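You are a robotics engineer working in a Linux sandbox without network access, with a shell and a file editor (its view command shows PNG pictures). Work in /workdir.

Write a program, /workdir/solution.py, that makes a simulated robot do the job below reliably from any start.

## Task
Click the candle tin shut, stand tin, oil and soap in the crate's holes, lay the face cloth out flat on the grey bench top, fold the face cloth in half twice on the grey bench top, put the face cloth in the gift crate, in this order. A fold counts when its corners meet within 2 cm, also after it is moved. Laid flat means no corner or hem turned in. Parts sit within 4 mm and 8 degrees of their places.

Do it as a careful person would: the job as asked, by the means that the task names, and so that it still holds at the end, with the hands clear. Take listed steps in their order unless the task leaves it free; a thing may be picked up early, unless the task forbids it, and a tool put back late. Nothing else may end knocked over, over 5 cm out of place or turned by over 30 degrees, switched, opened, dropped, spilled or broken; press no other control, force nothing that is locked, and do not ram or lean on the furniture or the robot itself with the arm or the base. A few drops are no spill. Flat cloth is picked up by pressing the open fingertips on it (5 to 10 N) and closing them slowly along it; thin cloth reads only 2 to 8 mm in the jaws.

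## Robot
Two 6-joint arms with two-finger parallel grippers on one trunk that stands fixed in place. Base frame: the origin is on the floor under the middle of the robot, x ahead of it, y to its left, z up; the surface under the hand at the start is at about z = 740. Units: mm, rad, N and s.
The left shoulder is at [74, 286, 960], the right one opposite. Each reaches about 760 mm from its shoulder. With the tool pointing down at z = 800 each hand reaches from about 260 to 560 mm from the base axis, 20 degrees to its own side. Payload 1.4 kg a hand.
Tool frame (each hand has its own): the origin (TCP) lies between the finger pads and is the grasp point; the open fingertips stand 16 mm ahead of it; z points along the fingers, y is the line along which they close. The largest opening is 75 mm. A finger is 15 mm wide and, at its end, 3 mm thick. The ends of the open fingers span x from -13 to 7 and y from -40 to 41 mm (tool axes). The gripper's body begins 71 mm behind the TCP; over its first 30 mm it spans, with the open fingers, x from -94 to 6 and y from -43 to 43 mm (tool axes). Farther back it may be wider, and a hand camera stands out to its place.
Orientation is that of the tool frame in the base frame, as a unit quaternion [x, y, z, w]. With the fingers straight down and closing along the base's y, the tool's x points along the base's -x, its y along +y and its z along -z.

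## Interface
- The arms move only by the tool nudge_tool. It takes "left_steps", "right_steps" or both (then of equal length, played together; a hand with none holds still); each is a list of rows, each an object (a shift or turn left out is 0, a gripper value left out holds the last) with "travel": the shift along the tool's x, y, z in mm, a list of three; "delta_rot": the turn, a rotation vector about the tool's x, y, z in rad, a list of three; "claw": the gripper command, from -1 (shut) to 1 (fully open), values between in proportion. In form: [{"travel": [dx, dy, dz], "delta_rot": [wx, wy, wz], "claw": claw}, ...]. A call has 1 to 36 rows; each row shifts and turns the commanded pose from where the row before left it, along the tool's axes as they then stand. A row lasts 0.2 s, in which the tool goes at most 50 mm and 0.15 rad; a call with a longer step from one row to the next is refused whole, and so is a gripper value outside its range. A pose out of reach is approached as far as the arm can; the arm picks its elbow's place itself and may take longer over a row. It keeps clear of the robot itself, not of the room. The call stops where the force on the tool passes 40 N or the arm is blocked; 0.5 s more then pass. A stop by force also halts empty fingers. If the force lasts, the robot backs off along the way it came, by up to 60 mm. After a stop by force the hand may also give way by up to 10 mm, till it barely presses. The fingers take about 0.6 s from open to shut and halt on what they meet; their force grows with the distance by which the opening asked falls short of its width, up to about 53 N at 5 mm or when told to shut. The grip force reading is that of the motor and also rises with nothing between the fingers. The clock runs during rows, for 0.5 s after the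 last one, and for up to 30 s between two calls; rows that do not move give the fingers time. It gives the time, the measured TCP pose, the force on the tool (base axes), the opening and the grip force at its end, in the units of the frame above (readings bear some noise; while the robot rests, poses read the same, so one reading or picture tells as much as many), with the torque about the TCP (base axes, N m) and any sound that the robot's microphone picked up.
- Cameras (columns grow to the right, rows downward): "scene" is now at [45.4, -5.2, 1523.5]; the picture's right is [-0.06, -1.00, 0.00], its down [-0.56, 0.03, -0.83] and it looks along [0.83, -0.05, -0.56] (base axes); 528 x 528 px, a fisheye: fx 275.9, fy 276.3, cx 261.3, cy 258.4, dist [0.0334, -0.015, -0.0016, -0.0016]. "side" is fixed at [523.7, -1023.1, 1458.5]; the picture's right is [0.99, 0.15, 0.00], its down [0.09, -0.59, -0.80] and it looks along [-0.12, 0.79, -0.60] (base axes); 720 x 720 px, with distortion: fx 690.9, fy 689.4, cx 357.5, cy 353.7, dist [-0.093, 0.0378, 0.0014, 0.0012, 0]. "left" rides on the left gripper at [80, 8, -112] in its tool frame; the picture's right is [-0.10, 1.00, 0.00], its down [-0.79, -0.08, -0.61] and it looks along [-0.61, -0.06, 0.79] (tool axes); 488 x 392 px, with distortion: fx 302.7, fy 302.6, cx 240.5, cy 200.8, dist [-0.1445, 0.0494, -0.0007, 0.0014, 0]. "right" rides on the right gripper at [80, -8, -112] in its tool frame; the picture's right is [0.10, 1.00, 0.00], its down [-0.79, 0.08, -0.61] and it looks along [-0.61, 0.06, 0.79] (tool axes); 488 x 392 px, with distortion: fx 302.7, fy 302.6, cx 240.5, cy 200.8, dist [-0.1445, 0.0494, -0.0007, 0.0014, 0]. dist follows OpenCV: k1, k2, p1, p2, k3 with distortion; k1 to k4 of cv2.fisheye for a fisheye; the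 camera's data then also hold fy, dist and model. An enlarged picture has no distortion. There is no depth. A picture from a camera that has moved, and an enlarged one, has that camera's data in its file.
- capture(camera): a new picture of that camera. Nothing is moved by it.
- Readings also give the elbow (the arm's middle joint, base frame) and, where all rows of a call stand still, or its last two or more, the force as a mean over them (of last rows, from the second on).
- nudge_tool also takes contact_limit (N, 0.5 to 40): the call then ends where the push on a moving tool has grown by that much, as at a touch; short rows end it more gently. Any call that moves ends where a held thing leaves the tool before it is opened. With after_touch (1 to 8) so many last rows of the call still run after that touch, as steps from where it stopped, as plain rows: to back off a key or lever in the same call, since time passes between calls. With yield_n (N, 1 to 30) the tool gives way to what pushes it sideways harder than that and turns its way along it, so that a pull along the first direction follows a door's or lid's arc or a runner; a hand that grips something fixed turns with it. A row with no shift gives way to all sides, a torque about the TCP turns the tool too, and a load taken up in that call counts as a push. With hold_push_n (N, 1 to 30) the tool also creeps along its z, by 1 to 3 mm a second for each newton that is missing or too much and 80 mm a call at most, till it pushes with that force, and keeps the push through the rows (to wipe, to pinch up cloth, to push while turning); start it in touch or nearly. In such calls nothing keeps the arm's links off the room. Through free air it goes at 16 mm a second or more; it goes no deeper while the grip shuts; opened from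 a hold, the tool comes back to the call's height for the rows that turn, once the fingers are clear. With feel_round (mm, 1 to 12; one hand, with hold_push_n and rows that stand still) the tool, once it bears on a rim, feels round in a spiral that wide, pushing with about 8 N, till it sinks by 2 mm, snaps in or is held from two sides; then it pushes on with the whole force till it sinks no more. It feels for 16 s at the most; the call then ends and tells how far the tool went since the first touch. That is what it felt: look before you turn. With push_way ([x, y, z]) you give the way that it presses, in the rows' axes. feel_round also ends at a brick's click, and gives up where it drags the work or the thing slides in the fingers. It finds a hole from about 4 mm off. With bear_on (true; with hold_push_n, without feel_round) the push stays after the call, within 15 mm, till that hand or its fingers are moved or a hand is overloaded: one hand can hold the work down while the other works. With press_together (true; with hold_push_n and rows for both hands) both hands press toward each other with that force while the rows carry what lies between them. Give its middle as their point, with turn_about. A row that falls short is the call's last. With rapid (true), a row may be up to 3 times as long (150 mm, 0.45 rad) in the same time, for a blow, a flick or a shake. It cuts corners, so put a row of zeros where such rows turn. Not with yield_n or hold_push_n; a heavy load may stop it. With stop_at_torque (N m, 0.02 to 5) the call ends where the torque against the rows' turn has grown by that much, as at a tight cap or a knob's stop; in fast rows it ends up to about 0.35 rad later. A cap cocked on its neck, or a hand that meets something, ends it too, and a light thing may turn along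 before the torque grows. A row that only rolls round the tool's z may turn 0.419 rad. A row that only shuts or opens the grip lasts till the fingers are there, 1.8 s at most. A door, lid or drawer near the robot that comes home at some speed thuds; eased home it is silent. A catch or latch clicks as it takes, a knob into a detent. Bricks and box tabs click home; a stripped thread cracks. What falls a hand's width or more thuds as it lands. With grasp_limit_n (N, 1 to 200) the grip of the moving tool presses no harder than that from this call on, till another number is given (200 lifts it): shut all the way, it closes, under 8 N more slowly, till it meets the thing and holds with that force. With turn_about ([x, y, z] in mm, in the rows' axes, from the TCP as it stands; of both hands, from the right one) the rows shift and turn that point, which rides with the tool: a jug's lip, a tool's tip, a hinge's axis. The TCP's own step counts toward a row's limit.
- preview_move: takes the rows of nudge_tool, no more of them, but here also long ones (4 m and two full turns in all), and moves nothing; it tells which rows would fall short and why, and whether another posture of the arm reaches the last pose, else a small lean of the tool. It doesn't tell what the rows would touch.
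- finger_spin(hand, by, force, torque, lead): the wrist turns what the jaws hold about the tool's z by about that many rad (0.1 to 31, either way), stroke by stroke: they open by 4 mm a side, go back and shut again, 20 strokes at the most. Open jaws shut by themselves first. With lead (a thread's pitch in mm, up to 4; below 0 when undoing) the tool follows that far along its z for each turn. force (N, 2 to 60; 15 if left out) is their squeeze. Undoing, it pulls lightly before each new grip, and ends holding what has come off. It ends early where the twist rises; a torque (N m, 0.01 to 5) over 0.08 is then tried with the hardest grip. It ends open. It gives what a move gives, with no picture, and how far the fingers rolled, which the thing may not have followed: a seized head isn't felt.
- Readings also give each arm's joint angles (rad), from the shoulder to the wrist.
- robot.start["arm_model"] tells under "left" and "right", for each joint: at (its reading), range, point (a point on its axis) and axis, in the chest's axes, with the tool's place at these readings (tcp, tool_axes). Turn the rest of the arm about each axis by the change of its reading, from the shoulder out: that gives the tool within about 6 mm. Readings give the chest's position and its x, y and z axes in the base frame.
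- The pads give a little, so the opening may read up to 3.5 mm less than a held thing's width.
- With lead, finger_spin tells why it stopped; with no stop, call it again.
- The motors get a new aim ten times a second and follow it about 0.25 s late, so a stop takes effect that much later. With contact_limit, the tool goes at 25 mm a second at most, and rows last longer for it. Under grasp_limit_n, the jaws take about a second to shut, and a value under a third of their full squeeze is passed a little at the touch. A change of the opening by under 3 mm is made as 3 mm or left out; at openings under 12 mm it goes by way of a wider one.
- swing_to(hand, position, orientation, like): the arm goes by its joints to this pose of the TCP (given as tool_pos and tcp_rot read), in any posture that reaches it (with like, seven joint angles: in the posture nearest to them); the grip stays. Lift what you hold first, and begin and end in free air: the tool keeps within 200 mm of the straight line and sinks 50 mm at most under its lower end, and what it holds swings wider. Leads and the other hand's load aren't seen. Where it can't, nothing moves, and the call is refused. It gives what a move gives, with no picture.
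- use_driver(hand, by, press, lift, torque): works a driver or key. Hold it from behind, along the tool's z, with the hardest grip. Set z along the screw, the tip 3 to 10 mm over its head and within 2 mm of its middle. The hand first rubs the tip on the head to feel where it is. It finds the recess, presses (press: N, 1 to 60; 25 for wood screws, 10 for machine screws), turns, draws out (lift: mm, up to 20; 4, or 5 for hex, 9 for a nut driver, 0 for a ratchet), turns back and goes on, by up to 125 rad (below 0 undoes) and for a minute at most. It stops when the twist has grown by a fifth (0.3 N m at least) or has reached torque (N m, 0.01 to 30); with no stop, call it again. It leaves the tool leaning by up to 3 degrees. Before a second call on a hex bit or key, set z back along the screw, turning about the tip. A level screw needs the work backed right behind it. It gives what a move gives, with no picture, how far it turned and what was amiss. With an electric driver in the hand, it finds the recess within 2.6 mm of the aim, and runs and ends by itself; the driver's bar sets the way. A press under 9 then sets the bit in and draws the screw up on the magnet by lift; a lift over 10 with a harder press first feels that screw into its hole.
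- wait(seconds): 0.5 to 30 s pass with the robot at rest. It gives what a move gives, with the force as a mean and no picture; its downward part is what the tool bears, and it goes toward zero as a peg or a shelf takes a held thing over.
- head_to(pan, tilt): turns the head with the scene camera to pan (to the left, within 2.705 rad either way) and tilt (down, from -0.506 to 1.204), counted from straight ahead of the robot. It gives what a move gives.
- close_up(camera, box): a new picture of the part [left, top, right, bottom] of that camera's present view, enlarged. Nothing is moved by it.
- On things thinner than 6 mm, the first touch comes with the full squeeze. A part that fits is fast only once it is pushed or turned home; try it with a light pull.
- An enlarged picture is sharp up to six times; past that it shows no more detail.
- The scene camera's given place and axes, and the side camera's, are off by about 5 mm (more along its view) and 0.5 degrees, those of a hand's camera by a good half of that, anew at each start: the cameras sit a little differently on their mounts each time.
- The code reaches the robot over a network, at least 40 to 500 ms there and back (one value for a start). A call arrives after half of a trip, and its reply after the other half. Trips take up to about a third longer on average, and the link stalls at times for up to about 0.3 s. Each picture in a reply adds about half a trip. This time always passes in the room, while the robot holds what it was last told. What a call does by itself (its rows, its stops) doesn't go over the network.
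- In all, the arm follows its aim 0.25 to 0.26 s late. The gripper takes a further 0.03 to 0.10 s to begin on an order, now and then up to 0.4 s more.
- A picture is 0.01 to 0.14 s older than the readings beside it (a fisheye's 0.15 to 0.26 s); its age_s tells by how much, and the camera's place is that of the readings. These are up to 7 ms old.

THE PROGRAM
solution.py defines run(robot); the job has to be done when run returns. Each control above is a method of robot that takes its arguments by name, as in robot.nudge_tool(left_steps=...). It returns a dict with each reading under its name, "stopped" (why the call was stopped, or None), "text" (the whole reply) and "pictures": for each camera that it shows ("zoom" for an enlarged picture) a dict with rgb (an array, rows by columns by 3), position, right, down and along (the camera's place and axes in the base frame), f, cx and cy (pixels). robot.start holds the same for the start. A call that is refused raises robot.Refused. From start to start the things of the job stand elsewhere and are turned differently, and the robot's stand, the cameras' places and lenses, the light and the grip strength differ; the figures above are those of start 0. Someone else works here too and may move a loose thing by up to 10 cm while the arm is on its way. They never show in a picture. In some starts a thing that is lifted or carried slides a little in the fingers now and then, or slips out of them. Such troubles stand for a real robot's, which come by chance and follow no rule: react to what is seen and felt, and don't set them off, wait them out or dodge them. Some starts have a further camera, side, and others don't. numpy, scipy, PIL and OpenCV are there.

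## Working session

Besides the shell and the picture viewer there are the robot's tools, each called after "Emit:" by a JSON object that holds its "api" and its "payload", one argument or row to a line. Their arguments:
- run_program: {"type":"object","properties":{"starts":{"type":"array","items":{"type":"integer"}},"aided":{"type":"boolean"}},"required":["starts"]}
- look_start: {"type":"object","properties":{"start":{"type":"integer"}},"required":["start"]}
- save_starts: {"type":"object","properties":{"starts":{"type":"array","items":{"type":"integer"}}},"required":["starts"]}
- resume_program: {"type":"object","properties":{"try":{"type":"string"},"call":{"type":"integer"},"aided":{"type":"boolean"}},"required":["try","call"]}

Start 0 reads:
time_s: 0.0
left_tool_pos: [269.6, 42.7, 967.9]
left_tcp_rot: [0.003, 1.0, 0.004, 0.0]
left_force: [0.7, 0.3, 1.0]
left_torque: [0.0, 0.0, 0.02]
left_grip_width: 75.0
left_finger_force: 0.0
left_joint angles: [0.796, 0.351, 0.0, 1.459, 1.337, 1.576, 0.791]
left_elbow: [136.9, 221.2, 1208.2]
right_tool_pos: [347.0, -284.0, 967.6]
right_tcp_rot: [-0.002, 1.0, 0.003, 0.002]
right_force: [0.3, 0.3, -0.2]
right_torque: [-0.03, 0.01, 0.02]
right_grip_width: 75.0
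right_finger_force: 0.0
right_joint angles: [0.047, 0.223, 0.0, 1.625, 1.288, 1.566, 0.044]
right_elbow: [137.9, -296.0, 1217.1]
chest position: [-0.1, -0.1, 959.9]
chest axes: [[1.0, -0.0004, 0.0], [0.0004, 1.0, 0.0], [0.0, 0.0, 1.0]]
head pan, tilt: [-0.056, 0.593]
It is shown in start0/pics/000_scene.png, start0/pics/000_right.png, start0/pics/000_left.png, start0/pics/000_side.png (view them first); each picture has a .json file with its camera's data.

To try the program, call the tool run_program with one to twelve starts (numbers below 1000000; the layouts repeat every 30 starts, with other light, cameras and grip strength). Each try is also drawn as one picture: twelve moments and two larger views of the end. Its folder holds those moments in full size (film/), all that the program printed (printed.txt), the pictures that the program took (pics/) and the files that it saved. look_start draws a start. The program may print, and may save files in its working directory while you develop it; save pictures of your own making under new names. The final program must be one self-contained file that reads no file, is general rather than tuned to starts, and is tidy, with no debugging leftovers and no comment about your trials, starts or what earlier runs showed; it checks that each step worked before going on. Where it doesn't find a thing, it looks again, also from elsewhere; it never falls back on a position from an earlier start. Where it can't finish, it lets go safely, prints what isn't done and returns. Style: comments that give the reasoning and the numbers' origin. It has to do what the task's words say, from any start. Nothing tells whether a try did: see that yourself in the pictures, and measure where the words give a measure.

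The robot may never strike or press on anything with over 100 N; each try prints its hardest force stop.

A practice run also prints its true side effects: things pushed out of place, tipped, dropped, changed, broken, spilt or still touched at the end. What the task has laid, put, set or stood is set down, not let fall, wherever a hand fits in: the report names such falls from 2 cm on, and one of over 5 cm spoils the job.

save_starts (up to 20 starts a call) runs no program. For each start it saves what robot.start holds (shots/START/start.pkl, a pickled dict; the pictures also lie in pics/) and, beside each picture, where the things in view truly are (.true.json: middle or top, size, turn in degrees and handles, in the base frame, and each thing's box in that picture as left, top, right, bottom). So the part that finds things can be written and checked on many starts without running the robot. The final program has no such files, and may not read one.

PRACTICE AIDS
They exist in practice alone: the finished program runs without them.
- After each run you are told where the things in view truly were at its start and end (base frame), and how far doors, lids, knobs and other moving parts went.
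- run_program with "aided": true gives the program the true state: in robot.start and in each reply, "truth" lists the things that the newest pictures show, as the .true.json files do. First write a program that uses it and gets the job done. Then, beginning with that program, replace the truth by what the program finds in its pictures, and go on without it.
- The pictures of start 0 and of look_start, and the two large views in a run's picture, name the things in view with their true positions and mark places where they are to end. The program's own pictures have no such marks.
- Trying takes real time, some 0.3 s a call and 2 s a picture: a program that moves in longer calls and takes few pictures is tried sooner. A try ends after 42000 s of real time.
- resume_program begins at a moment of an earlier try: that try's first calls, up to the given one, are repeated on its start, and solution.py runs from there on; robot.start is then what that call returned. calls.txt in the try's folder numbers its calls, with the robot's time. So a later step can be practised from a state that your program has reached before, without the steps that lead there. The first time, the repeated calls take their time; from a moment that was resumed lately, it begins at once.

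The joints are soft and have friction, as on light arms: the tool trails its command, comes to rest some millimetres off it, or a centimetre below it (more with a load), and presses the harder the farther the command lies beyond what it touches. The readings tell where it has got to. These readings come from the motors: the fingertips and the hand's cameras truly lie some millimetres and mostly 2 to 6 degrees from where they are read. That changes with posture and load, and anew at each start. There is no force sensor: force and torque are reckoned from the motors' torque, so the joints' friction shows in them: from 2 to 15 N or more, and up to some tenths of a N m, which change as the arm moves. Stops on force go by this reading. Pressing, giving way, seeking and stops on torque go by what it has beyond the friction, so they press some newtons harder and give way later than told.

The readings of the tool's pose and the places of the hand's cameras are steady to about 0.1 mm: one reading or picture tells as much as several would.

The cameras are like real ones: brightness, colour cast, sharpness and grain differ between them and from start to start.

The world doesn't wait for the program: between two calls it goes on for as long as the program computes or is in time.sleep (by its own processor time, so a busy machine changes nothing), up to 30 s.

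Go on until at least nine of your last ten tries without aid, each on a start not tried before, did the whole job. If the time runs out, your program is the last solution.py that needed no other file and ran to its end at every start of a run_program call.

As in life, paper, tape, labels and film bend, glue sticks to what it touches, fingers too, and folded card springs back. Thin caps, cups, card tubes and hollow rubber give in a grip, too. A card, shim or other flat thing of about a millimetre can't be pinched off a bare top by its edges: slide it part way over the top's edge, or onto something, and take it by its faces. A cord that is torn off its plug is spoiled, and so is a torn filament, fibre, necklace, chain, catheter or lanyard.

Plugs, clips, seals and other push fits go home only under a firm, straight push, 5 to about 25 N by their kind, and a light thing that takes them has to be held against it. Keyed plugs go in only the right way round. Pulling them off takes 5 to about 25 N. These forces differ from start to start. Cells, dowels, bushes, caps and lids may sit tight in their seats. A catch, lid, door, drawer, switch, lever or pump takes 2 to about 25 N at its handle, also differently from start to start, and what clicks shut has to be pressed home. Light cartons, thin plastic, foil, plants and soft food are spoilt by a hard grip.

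```bash
cd /workdir; ls -laR . | head -50; for f in start0/pics/*.json; do echo $f; cat $f; echo; done; nproc; free -g; python3 -c "import numpy, scipy, cv2, PIL; print(numpy.__version__, scipy.__version__, cv2.__version__, PIL.__version__)"
```

```text
.:
total 16
drwxr-xr-x  4 agent agent 4096 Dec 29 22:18 .
drwxr-xr-x 22 root  root  4096 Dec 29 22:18 ..
drwxr-xr-x  2 agent agent 4096 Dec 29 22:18 pics
drwxr-xr-x  3 agent agent 4096 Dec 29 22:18 start0

./pics:
total 8
drwxr-xr-x 2 agent agent 4096 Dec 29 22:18 .
drwxr-xr-x 4 agent agent 4096 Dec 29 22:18 ..

./start0:
total 12
drwxr-xr-x 3 agent agent 4096 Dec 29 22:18 .
drwxr-xr-x 4 agent agent 4096 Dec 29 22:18 ..
drwxr-xr-x 2 agent agent 4096 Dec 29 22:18 pics

./start0/pics:
total 1544
drwxr-xr-x 2 agent agent   4096 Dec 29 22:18 .
drwxr-xr-x 3 agent agent   4096 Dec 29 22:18 ..
-rw-r--r-- 1 agent agent    273 Jan  1  1970 000_left.json
-rw-r--r-- 1 agent agent 264379 Jan  1  1970 000_left.png
-rw-r--r-- 1 agent agent    275 Jan  1  1970 000_right.json
-rw-r--r-- 1 agent agent 223021 Jan  1  1970 000_right.png
-rw-r--r-- 1 agent agent    270 Jan  1  1970 000_scene.json
-rw-r--r-- 1 agent agent 353172 Jan  1  1970 000_scene.png
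-rw-r--r-- 1 agent agent    273 Jan  1  1970 000_side.json
-rw-r--r-- 1 agent agent 706389 Jan  1  1970 000_side.png
start0/pics/000_left.json
{"position": [189.7, 49.8, 1079.6], "right": [0.1035, 0.9946, 0.0093], "down": [0.7864, -0.0875, 0.6115], "along": [0.609, -0.056, -0.7912], "f": 302.7, "cx": 240.5, "cy": 200.8, "fy": 302.6, "dist": [-0.1445, 0.0494, -0.0007, 0.0014, 0], "model": "radial", "age_s": 0.054}
start0/pics/000_right.json
{"position": [266.7, -292.4, 1078.4], "right": [-0.1003, 0.9949, 0.0047], "down": [0.7842, 0.076, 0.6158], "along": [0.6123, 0.0654, -0.7878], "f": 302.7, "cx": 240.5, "cy": 200.8, "fy": 302.6, "dist": [-0.1445, 0.0494, -0.0007, 0.0014, 0], "model": "radial", "age_s": 0.045}
start0/pics/000_scene.json
{"position": [45.4, -5.2, 1523.5], "right": [-0.057, -0.9984, 0.0], "down": [-0.5581, 0.0318, -0.8291], "along": [0.8278, -0.0472, -0.559], "f": 275.9, "cx": 261.3, "cy": 258.4, "fy": 276.3, "dist": [0.0334, -0.015, -0.0016, -0.0016], "model": "fisheye", "age_s": 0.211}
start0/pics/000_side.json
{"position": [523.7, -1023.1, 1458.5], "right": [0.9889, 0.1485, 0.0], "down": [0.0888, -0.5915, -0.8014], "along": [-0.119, 0.7925, -0.5981], "f": 690.9, "cx": 357.5, "cy": 353.7, "fy": 689.4, "dist": [-0.093, 0.0378, 0.0014, 0.0012, 0], "model": "radial", "age_s": 0.052}
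2
               total        used        free      shared  buff/cache   available
Mem:               3           0           3           0           0           3
Swap:              0           0           0
2.3.5 1.16.1 4.12.0 12.3.0
```

View /workdir/start0/pics/000_scene.png

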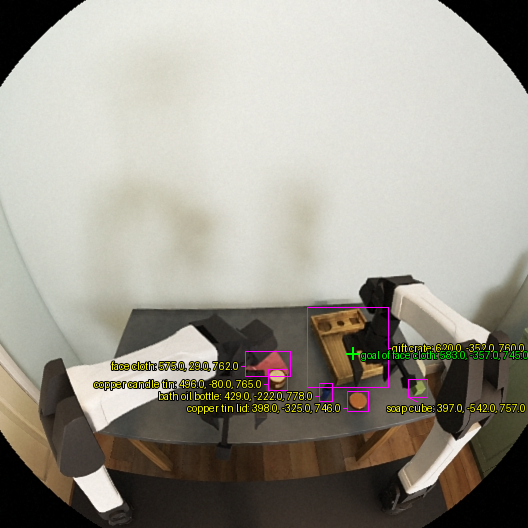

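View /workdir/start0/pics/000_side.png

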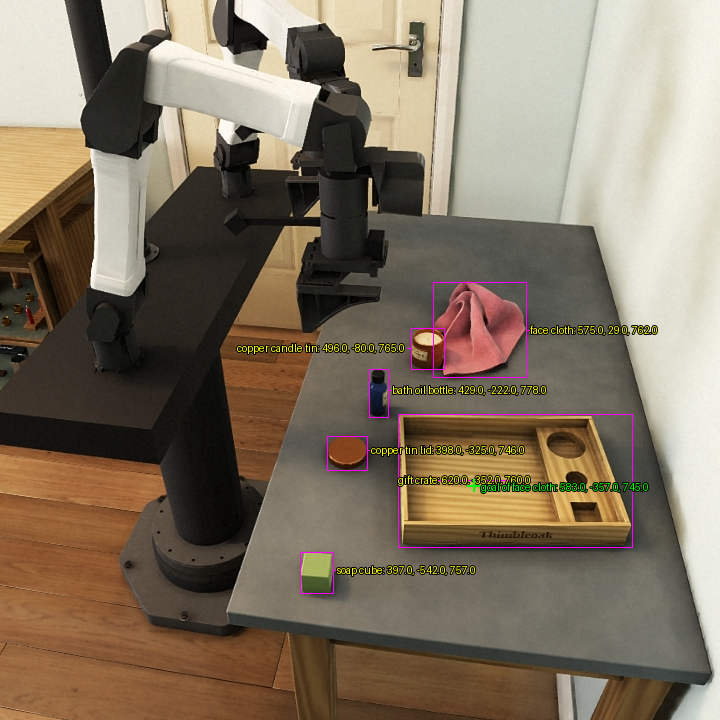

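View /workdir/start0/pics/000_left.png

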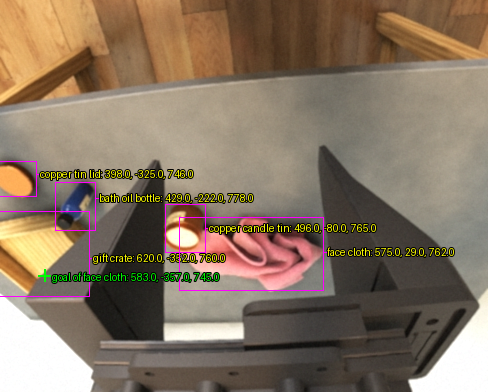

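View /workdir/start0/pics/000_right.png

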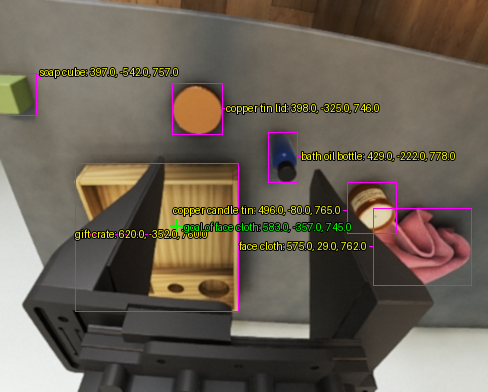

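Emit:
{"api": "save_starts", "payload": {
  "starts": [0,1,2,3,4,5,6,7,8,9,10,11,12,13,14,15,16,17,18,19]
}}

```text
shots/0: start.pkl, pics/000_scene.true.json, pics/000_right.true.json, pics/000_left.true.json, pics/000_side.true.json
shots/1: start.pkl, pics/000_scene.true.json, pics/000_right.true.json, pics/000_left.true.json, pics/000_side.true.json
shots/2: start.pkl, pics/000_scene.true.json, pics/000_right.true.json, pics/000_left.true.json, pics/000_side.true.json
shots/3: start.pkl, pics/000_scene.true.json, pics/000_right.true.json, pics/000_left.true.json, pics/000_side.true.json
shots/4: start.pkl, pics/000_scene.true.json, pics/000_right.true.json, pics/000_left.true.json, pics/000_side.true.json
shots/5: start.pkl, pics/000_scene.true.json, pics/000_right.true.json, pics/000_left.true.json, pics/000_side.true.json
shots/6: start.pkl, pics/000_scene.true.json, pics/000_right.true.json, pics/000_left.true.json, pics/000_side.true.json
shots/7: start.pkl, pics/000_scene.true.json, pics/000_right.true.json, pics/000_left.true.json, pics/000_side.true.json
shots/8: start.pkl, pics/000_scene.true.json, pics/000_right.true.json, pics/000_left.true.json, pics/000_side.true.json
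shots/9: start.pkl, pics/000_scene.true.json, pics/000_right.true.json, pics/000_left.true.json, pics/000_side.true.json
shots/10: start.pkl, pics/000_scene.true.json, pics/000_right.true.json, pics/000_left.true.json, pics/000_side.true.json
shots/11: start.pkl, pics/000_scene.true.json, pics/000_right.true.json, pics/000_left.true.json, pics/000_side.true.json
shots/12: start.pkl, pics/000_scene.true.json, pics/000_right.true.json, pics/000_left.true.json, pics/000_side.true.json
shots/13: start.pkl, pics/000_scene.true.json, pics/000_right.true.json, pics/000_left.true.json, pics/000_side.true.json
shots/14: start.pkl, pics/000_scene.true.json, pics/000_right.true.json, pics/000_left.true.json, pics/000_side.true.json
shots/15: start.pkl, pics/000_scene.true.json, pics/000_right.true.json, pics/000_left.true.json, pics/000_side.true.json
shots/16: start.pkl, pics/000_scene.true.json, pics/000_right.true.json, pics/000_left.true.json, pics/000_side.true.json
shots/17: start.pkl, pics/000_scene.true.json, pics/000_right.true.json, pics/000_left.true.json, pics/000_side.true.json
shots/18: start.pkl, pics/000_scene.true.json, pics/000_right.true.json, pics/000_left.true.json, pics/000_side.true.json
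shots/19: start.pkl, pics/000_scene.true.json, pics/000_right.true.json, pics/000_left.true.json, pics/000_side.true.json
```

```bash
cd /workdir; ls -R shots | head -40; cat shots/0/pics/*scene.true.json; python3 -c "
import pickle
d=pickle.load(open('shots/0/start.pkl','rb'))
for k,v in d.items():
    if k=='pictures':
        for c,p in v.items(): print(c,{a:(b if a!='rgb' else b.shape) for a,b in p.items()})
    else: print(k,':',v)
"
```

```text
shots:
0
1
10
11
12
13
14
15
16
17
18
19
2
3
4
5
6
7
8
9

shots/0:
pics
start.pkl

shots/0/pics:
000_left.json
000_left.png
000_left.true.json
000_right.json
000_right.png
000_right.true.json
000_scene.json
000_scene.png
000_scene.true.json
000_side.json
000_side.png
000_side.true.json

{"time_s": 0.0, "things": [{"name": "gift crate", "centre": [620.0, -352.0, 760.0], "size": [284.0, 204.0, 40.0], "yaw": 7.0, "tilt": 0, "foot_top_z": [740.0, 780.0], "box": [307, 307, 388, 387]}, {"name": "copper candle tin", "centre": [496.0, -80.0, 765.0], "size": [54.0, 54.0, 50.0], "yaw": -51.0, "tilt": 0, "foot_top_z": [740.0, 790.0], "box": [268, 369, 287, 390]}, {"name": "bath oil bottle", "centre": [429.0, -222.0, 778.0], "size": [28.0, 28.0, 76.0], "yaw": 119.0, "tilt": 0, "foot_top_z": [740.0, 816.0], "box": [319, 383, 332, 401]}, {"name": "soap cube", "centre": [397.0, -542.0, 757.0], "size": [34.0, 34.0, 34.0], "yaw": -177.0, "tilt": 0, "foot_top_z": [740.0, 774.0], "box": [408, 379, 427, 397]}, {"name": "copper tin lid", "centre": [398.0, -325.0, 746.0], "size": [56.0, 56.0, 12.0], "yaw": -107.0, "tilt": 0, "foot_top_z": [740.0, 753.0], "box": [347, 391, 368, 411]}, {"name": "face cloth", "centre": [575.0, 29.0, 762.0], "corners": [[585.0, -106.0, 744.0], [649.0, 95.0, 744.0], [581.0, 128.0, 751.0], [528.0, -123.0, 743.0]], "top_z":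 803.0, "own_corners": [[608.0, 85.0, 743.0], [513.0, 42.0, 743.0], [528.0, -123.0, 743.0], [637.0, 88.0, 743.0]], "lies_open": 0.32, "box": [245, 351, 290, 376]}, {"name": "grey bench top", "top": [573.0, -50.0, 740.0], "size": [1080.0, 530.0], "yaw": -90.0}, {"name": "gift crate", "top": [583.0, -357.0, 745.0], "size": [194.0, 190.0], "yaw": 7.0}]}stopped : None
text : time_s: 0.0
left_tool_pos: [269.6, 42.7, 967.9]
left_tcp_rot: [0.003, 1.0, 0.004, 0.0]
left_force: [0.7, 0.3, 1.0]
left_torque: [0.0, 0.0, 0.02]
left_grip_width: 75.0
left_finger_force: 0.0
left_joint angles: [0.796, 0.351, 0.0, 1.459, 1.337, 1.576, 0.791]
left_elbow: [136.9, 221.2, 1208.2]
right_tool_pos: [347.0, -284.0, 967.6]
right_tcp_rot: [-0.002, 1.0, 0.003, 0.002]
right_force: [0.3, 0.3, -0.2]
right_torque: [-0.03, 0.01, 0.02]
right_grip_width: 75.0
right_finger_force: 0.0
right_joint angles: [0.047, 0.223, 0.0, 1.625, 1.288, 1.566, 0.044]
right_elbow: [137.9, -296.0, 1217.1]
chest position: [-0.1, -0.1, 959.9]
chest axes: [[1.0, -0.0004, 0.0], [0.0004, 1.0, 0.0], [0.0, 0.0, 1.0]]
head pan, tilt: [-0.056, 0.593]
time_s : 0.0
left_tool_pos : [269.6, 42.7, 967.9]
left_tcp_rot : [0.003, 1.0, 0.004, 0.0]
left_force : [0.7, 0.3, 1.0]
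left_torque : [0.0, 0.0, 0.02]
left_grip_width : 75.0
left_finger_force : 0.0
left_joint angles : [0.796, 0.351, 0.0, 1.459, 1.337, 1.576, 0.791]
left_elbow : [136.9, 221.2, 1208.2]
right_tool_pos : [347.0, -284.0, 967.6]
right_tcp_rot : [-0.002, 1.0, 0.003, 0.002]
right_force : [0.3, 0.3, -0.2]
right_torque : [-0.03, 0.01, 0.02]
right_grip_width : 75.0
right_finger_force : 0.0
right_joint angles : [0.047, 0.223, 0.0, 1.625, 1.288, 1.566, 0.044]
right_elbow : [137.9, -296.0, 1217.1]
chest position : [-0.1, -0.1, 959.9]
chest axes : [[1.0, -0.0004, 0.0], [0.0004, 1.0, 0.0], [0.0, 0.0, 1.0]]
head pan, tilt : [-0.056, 0.593]
scene {'position': array([  45.4,   -5.2, 1523.5]), 'right': array([-0.057 , -0.9984,  0.    ]), 'down': array([-0.5581,  0.0318, -0.8291]), 'along': array([ 0.8278, -0.0472, -0.559 ]), 'f': 275.9, 'cx': 261.3, 'cy': 258.4, 'fy': 276.3, 'dist': array([ 0.0334, -0.015 , -0.0016, -0.0016]), 'model': 'fisheye', 'age_s': 0.211, 'rgb': (528, 528, 3)}
right {'position': array([ 266.7, -292.4, 1078.4]), 'right': array([-0.1003,  0.9949,  0.0047]), 'down': array([0.7842, 0.076 , 0.6158]), 'along': array([ 0.6123,  0.0654, -0.7878]), 'f': 302.7, 'cx': 240.5, 'cy': 200.8, 'fy': 302.6, 'dist': array([-0.1445,  0.0494, -0.0007,  0.0014,  0.    ]), 'model': 'radial', 'age_s': 0.045, 'rgb': (392, 488, 3)}
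left {'position': array([ 189.7,   49.8, 1079.6]), 'right': array([0.1035, 0.9946, 0.0093]), 'down': array([ 0.7864, -0.0875,  0.6115]), 'along': array([ 0.609 , -0.056 , -0.7912]), 'f': 302.7, 'cx': 240.5, 'cy': 200.8, 'fy': 302.6, 'dist': array([-0.1445,  0.0494, -0.0007,  0.0014,  0.    ]), 'model': 'radial', 'age_s': 0.054, 'rgb': (392, 488, 3)}
side {'position': array([  523.7, -1023.1,  1458.5]), 'right': array([0.9889, 0.1485, 0.    ]), 'down': array([ 0.0888, -0.5915, -0.8014]), 'along': array([-0.119 ,  0.7925, -0.5981]), 'f': 690.9, 'cx': 357.5, 'cy': 353.7, 'fy': 689.4, 'dist': array([-0.093 ,  0.0378,  0.0014,  0.0012,  0.    ]), 'model': 'radial', 'age_s': 0.052, 'rgb': (720, 720, 3)}
arm_model : {'left': {'at': [0.79622, 0.34994, 0.0, 1.45997, 1.33745, 1.5769, 0.79063], 'range': [[-2.58309, 3.01942], [-1.53589, 2.05949], [0.0, 0.0], [0.03491, 3.05433], [-1.53589, 1.53589], [0.03491, 3.10669], [-2.05949, 2.05949]], 'point': [[60.0, 300.0, -40.9], [74.0, 285.7, 0.0], [74.0, 285.7, 0.0], [137.3, 221.0, 248.0], [313.7, 40.7, 248.3], [341.1, 12.8, 174.0], [313.4, 41.3, 139.0]], 'axis': [[0.0, 0.0, -1.0], [0.7147, 0.6994, 0.0], [0.0, 0.0, 0.0], [0.7147, 0.6994, 0.0], [0.7147, 0.6994, 0.0], [0.6994, -0.7147, -0.0058], [-0.0003, -0.0084, 1.0]], 'slides': [False, False, False, False, False, False, False], 'tcp': [269.5, 42.7, 8.0], 'tool_axes': [[-1.0, 0.0056, -0.0002], [0.0056, 1.0, 0.0084], [0.0003, 0.0084, -1.0]]}, 'right': {'at': [0.04695, 0.2227, 0.0, 1.62577, 1.28875, 1.56643, 0.04363], 'range': [[-2.58309, 3.01942], [-1.53589, 2.05949], [0.0, 0.0], [0.03491, 3.05433], [-1.53589, 1.53589], [0.03491, 3.10669], [-2.05949, 2.05949]], 'point': [[60.0, -300.0, -40.9], [80.0, -299.0, 0.0], [80.0, -299.0, 0.0], [138.2, -296.3, 257.5], [390.0, -284.5, 248.0], [429.8,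 -282.7, 174.2], [390.5, -284.3, 138.7]], 'axis': [[0.0, 0.0, 1.0], [-0.0469, 0.9989, 0.0], [0.0, 0.0, 0.0], [-0.0469, 0.9989, 0.0], [-0.0469, 0.9989, 0.0], [-0.9989, -0.0469, -0.0044], [0.0042, 0.0046, -1.0]], 'slides': [False, False, False, False, False, False, False], 'tcp': [347.0, -283.9, 7.5], 'tool_axes': [[-1.0, -0.0033, -0.0042], [-0.0033, 1.0, 0.0046], [0.0042, 0.0046, -1.0]]}}
```

Emit:
{"api": "save_starts", "payload": {
  "starts": [20,21,22,23,24,25,26,27,28,29,30,31,32,33,34,35,36,37,38,39]
}}

```text
shots/20: start.pkl, pics/000_scene.true.json, pics/000_right.true.json, pics/000_left.true.json, pics/000_side.true.json
shots/21: start.pkl, pics/000_scene.true.json, pics/000_right.true.json, pics/000_left.true.json, pics/000_side.true.json
shots/22: start.pkl, pics/000_scene.true.json, pics/000_right.true.json, pics/000_left.true.json, pics/000_side.true.json
shots/23: start.pkl, pics/000_scene.true.json, pics/000_right.true.json, pics/000_left.true.json, pics/000_side.true.json
shots/24: start.pkl, pics/000_scene.true.json, pics/000_right.true.json, pics/000_left.true.json, pics/000_side.true.json
shots/25: start.pkl, pics/000_scene.true.json, pics/000_right.true.json, pics/000_left.true.json, pics/000_side.true.json
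shots/26: start.pkl, pics/000_scene.true.json, pics/000_right.true.json, pics/000_left.true.json, pics/000_side.true.json
shots/27: start.pkl, pics/000_scene.true.json, pics/000_right.true.json, pics/000_left.true.json, pics/000_side.true.json
shots/28: start.pkl, pics/000_scene.true.json, pics/000_right.true.json, pics/000_left.true.json, pics/000_side.true.json
shots/29: start.pkl, pics/000_scene.true.json, pics/000_right.true.json, pics/000_left.true.json, pics/000_side.true.json
shots/30: start.pkl, pics/000_scene.true.json, pics/000_right.true.json, pics/000_left.true.json, pics/000_side.true.json
shots/31: start.pkl, pics/000_scene.true.json, pics/000_right.true.json, pics/000_left.true.json, pics/000_side.true.json
shots/32: start.pkl, pics/000_scene.true.json, pics/000_right.true.json, pics/000_left.true.json, pics/000_side.true.json
shots/33: start.pkl, pics/000_scene.true.json, pics/000_right.true.json, pics/000_left.true.json, pics/000_side.true.json
shots/34: start.pkl, pics/000_scene.true.json, pics/000_right.true.json, pics/000_left.true.json, pics/000_side.true.json
shots/35: start.pkl, pics/000_scene.true.json, pics/000_right.true.json, pics/000_left.true.json, pics/000_side.true.json
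shots/36: start.pkl, pics/000_scene.true.json, pics/000_right.true.json, pics/000_left.true.json, pics/000_side.true.json
shots/37: start.pkl, pics/000_scene.true.json, pics/000_right.true.json, pics/000_left.true.json, pics/000_side.true.json
shots/38: start.pkl, pics/000_scene.true.json, pics/000_right.true.json, pics/000_left.true.json, pics/000_side.true.json
shots/39: start.pkl, pics/000_scene.true.json, pics/000_right.true.json, pics/000_left.true.json, pics/000_side.true.json
```

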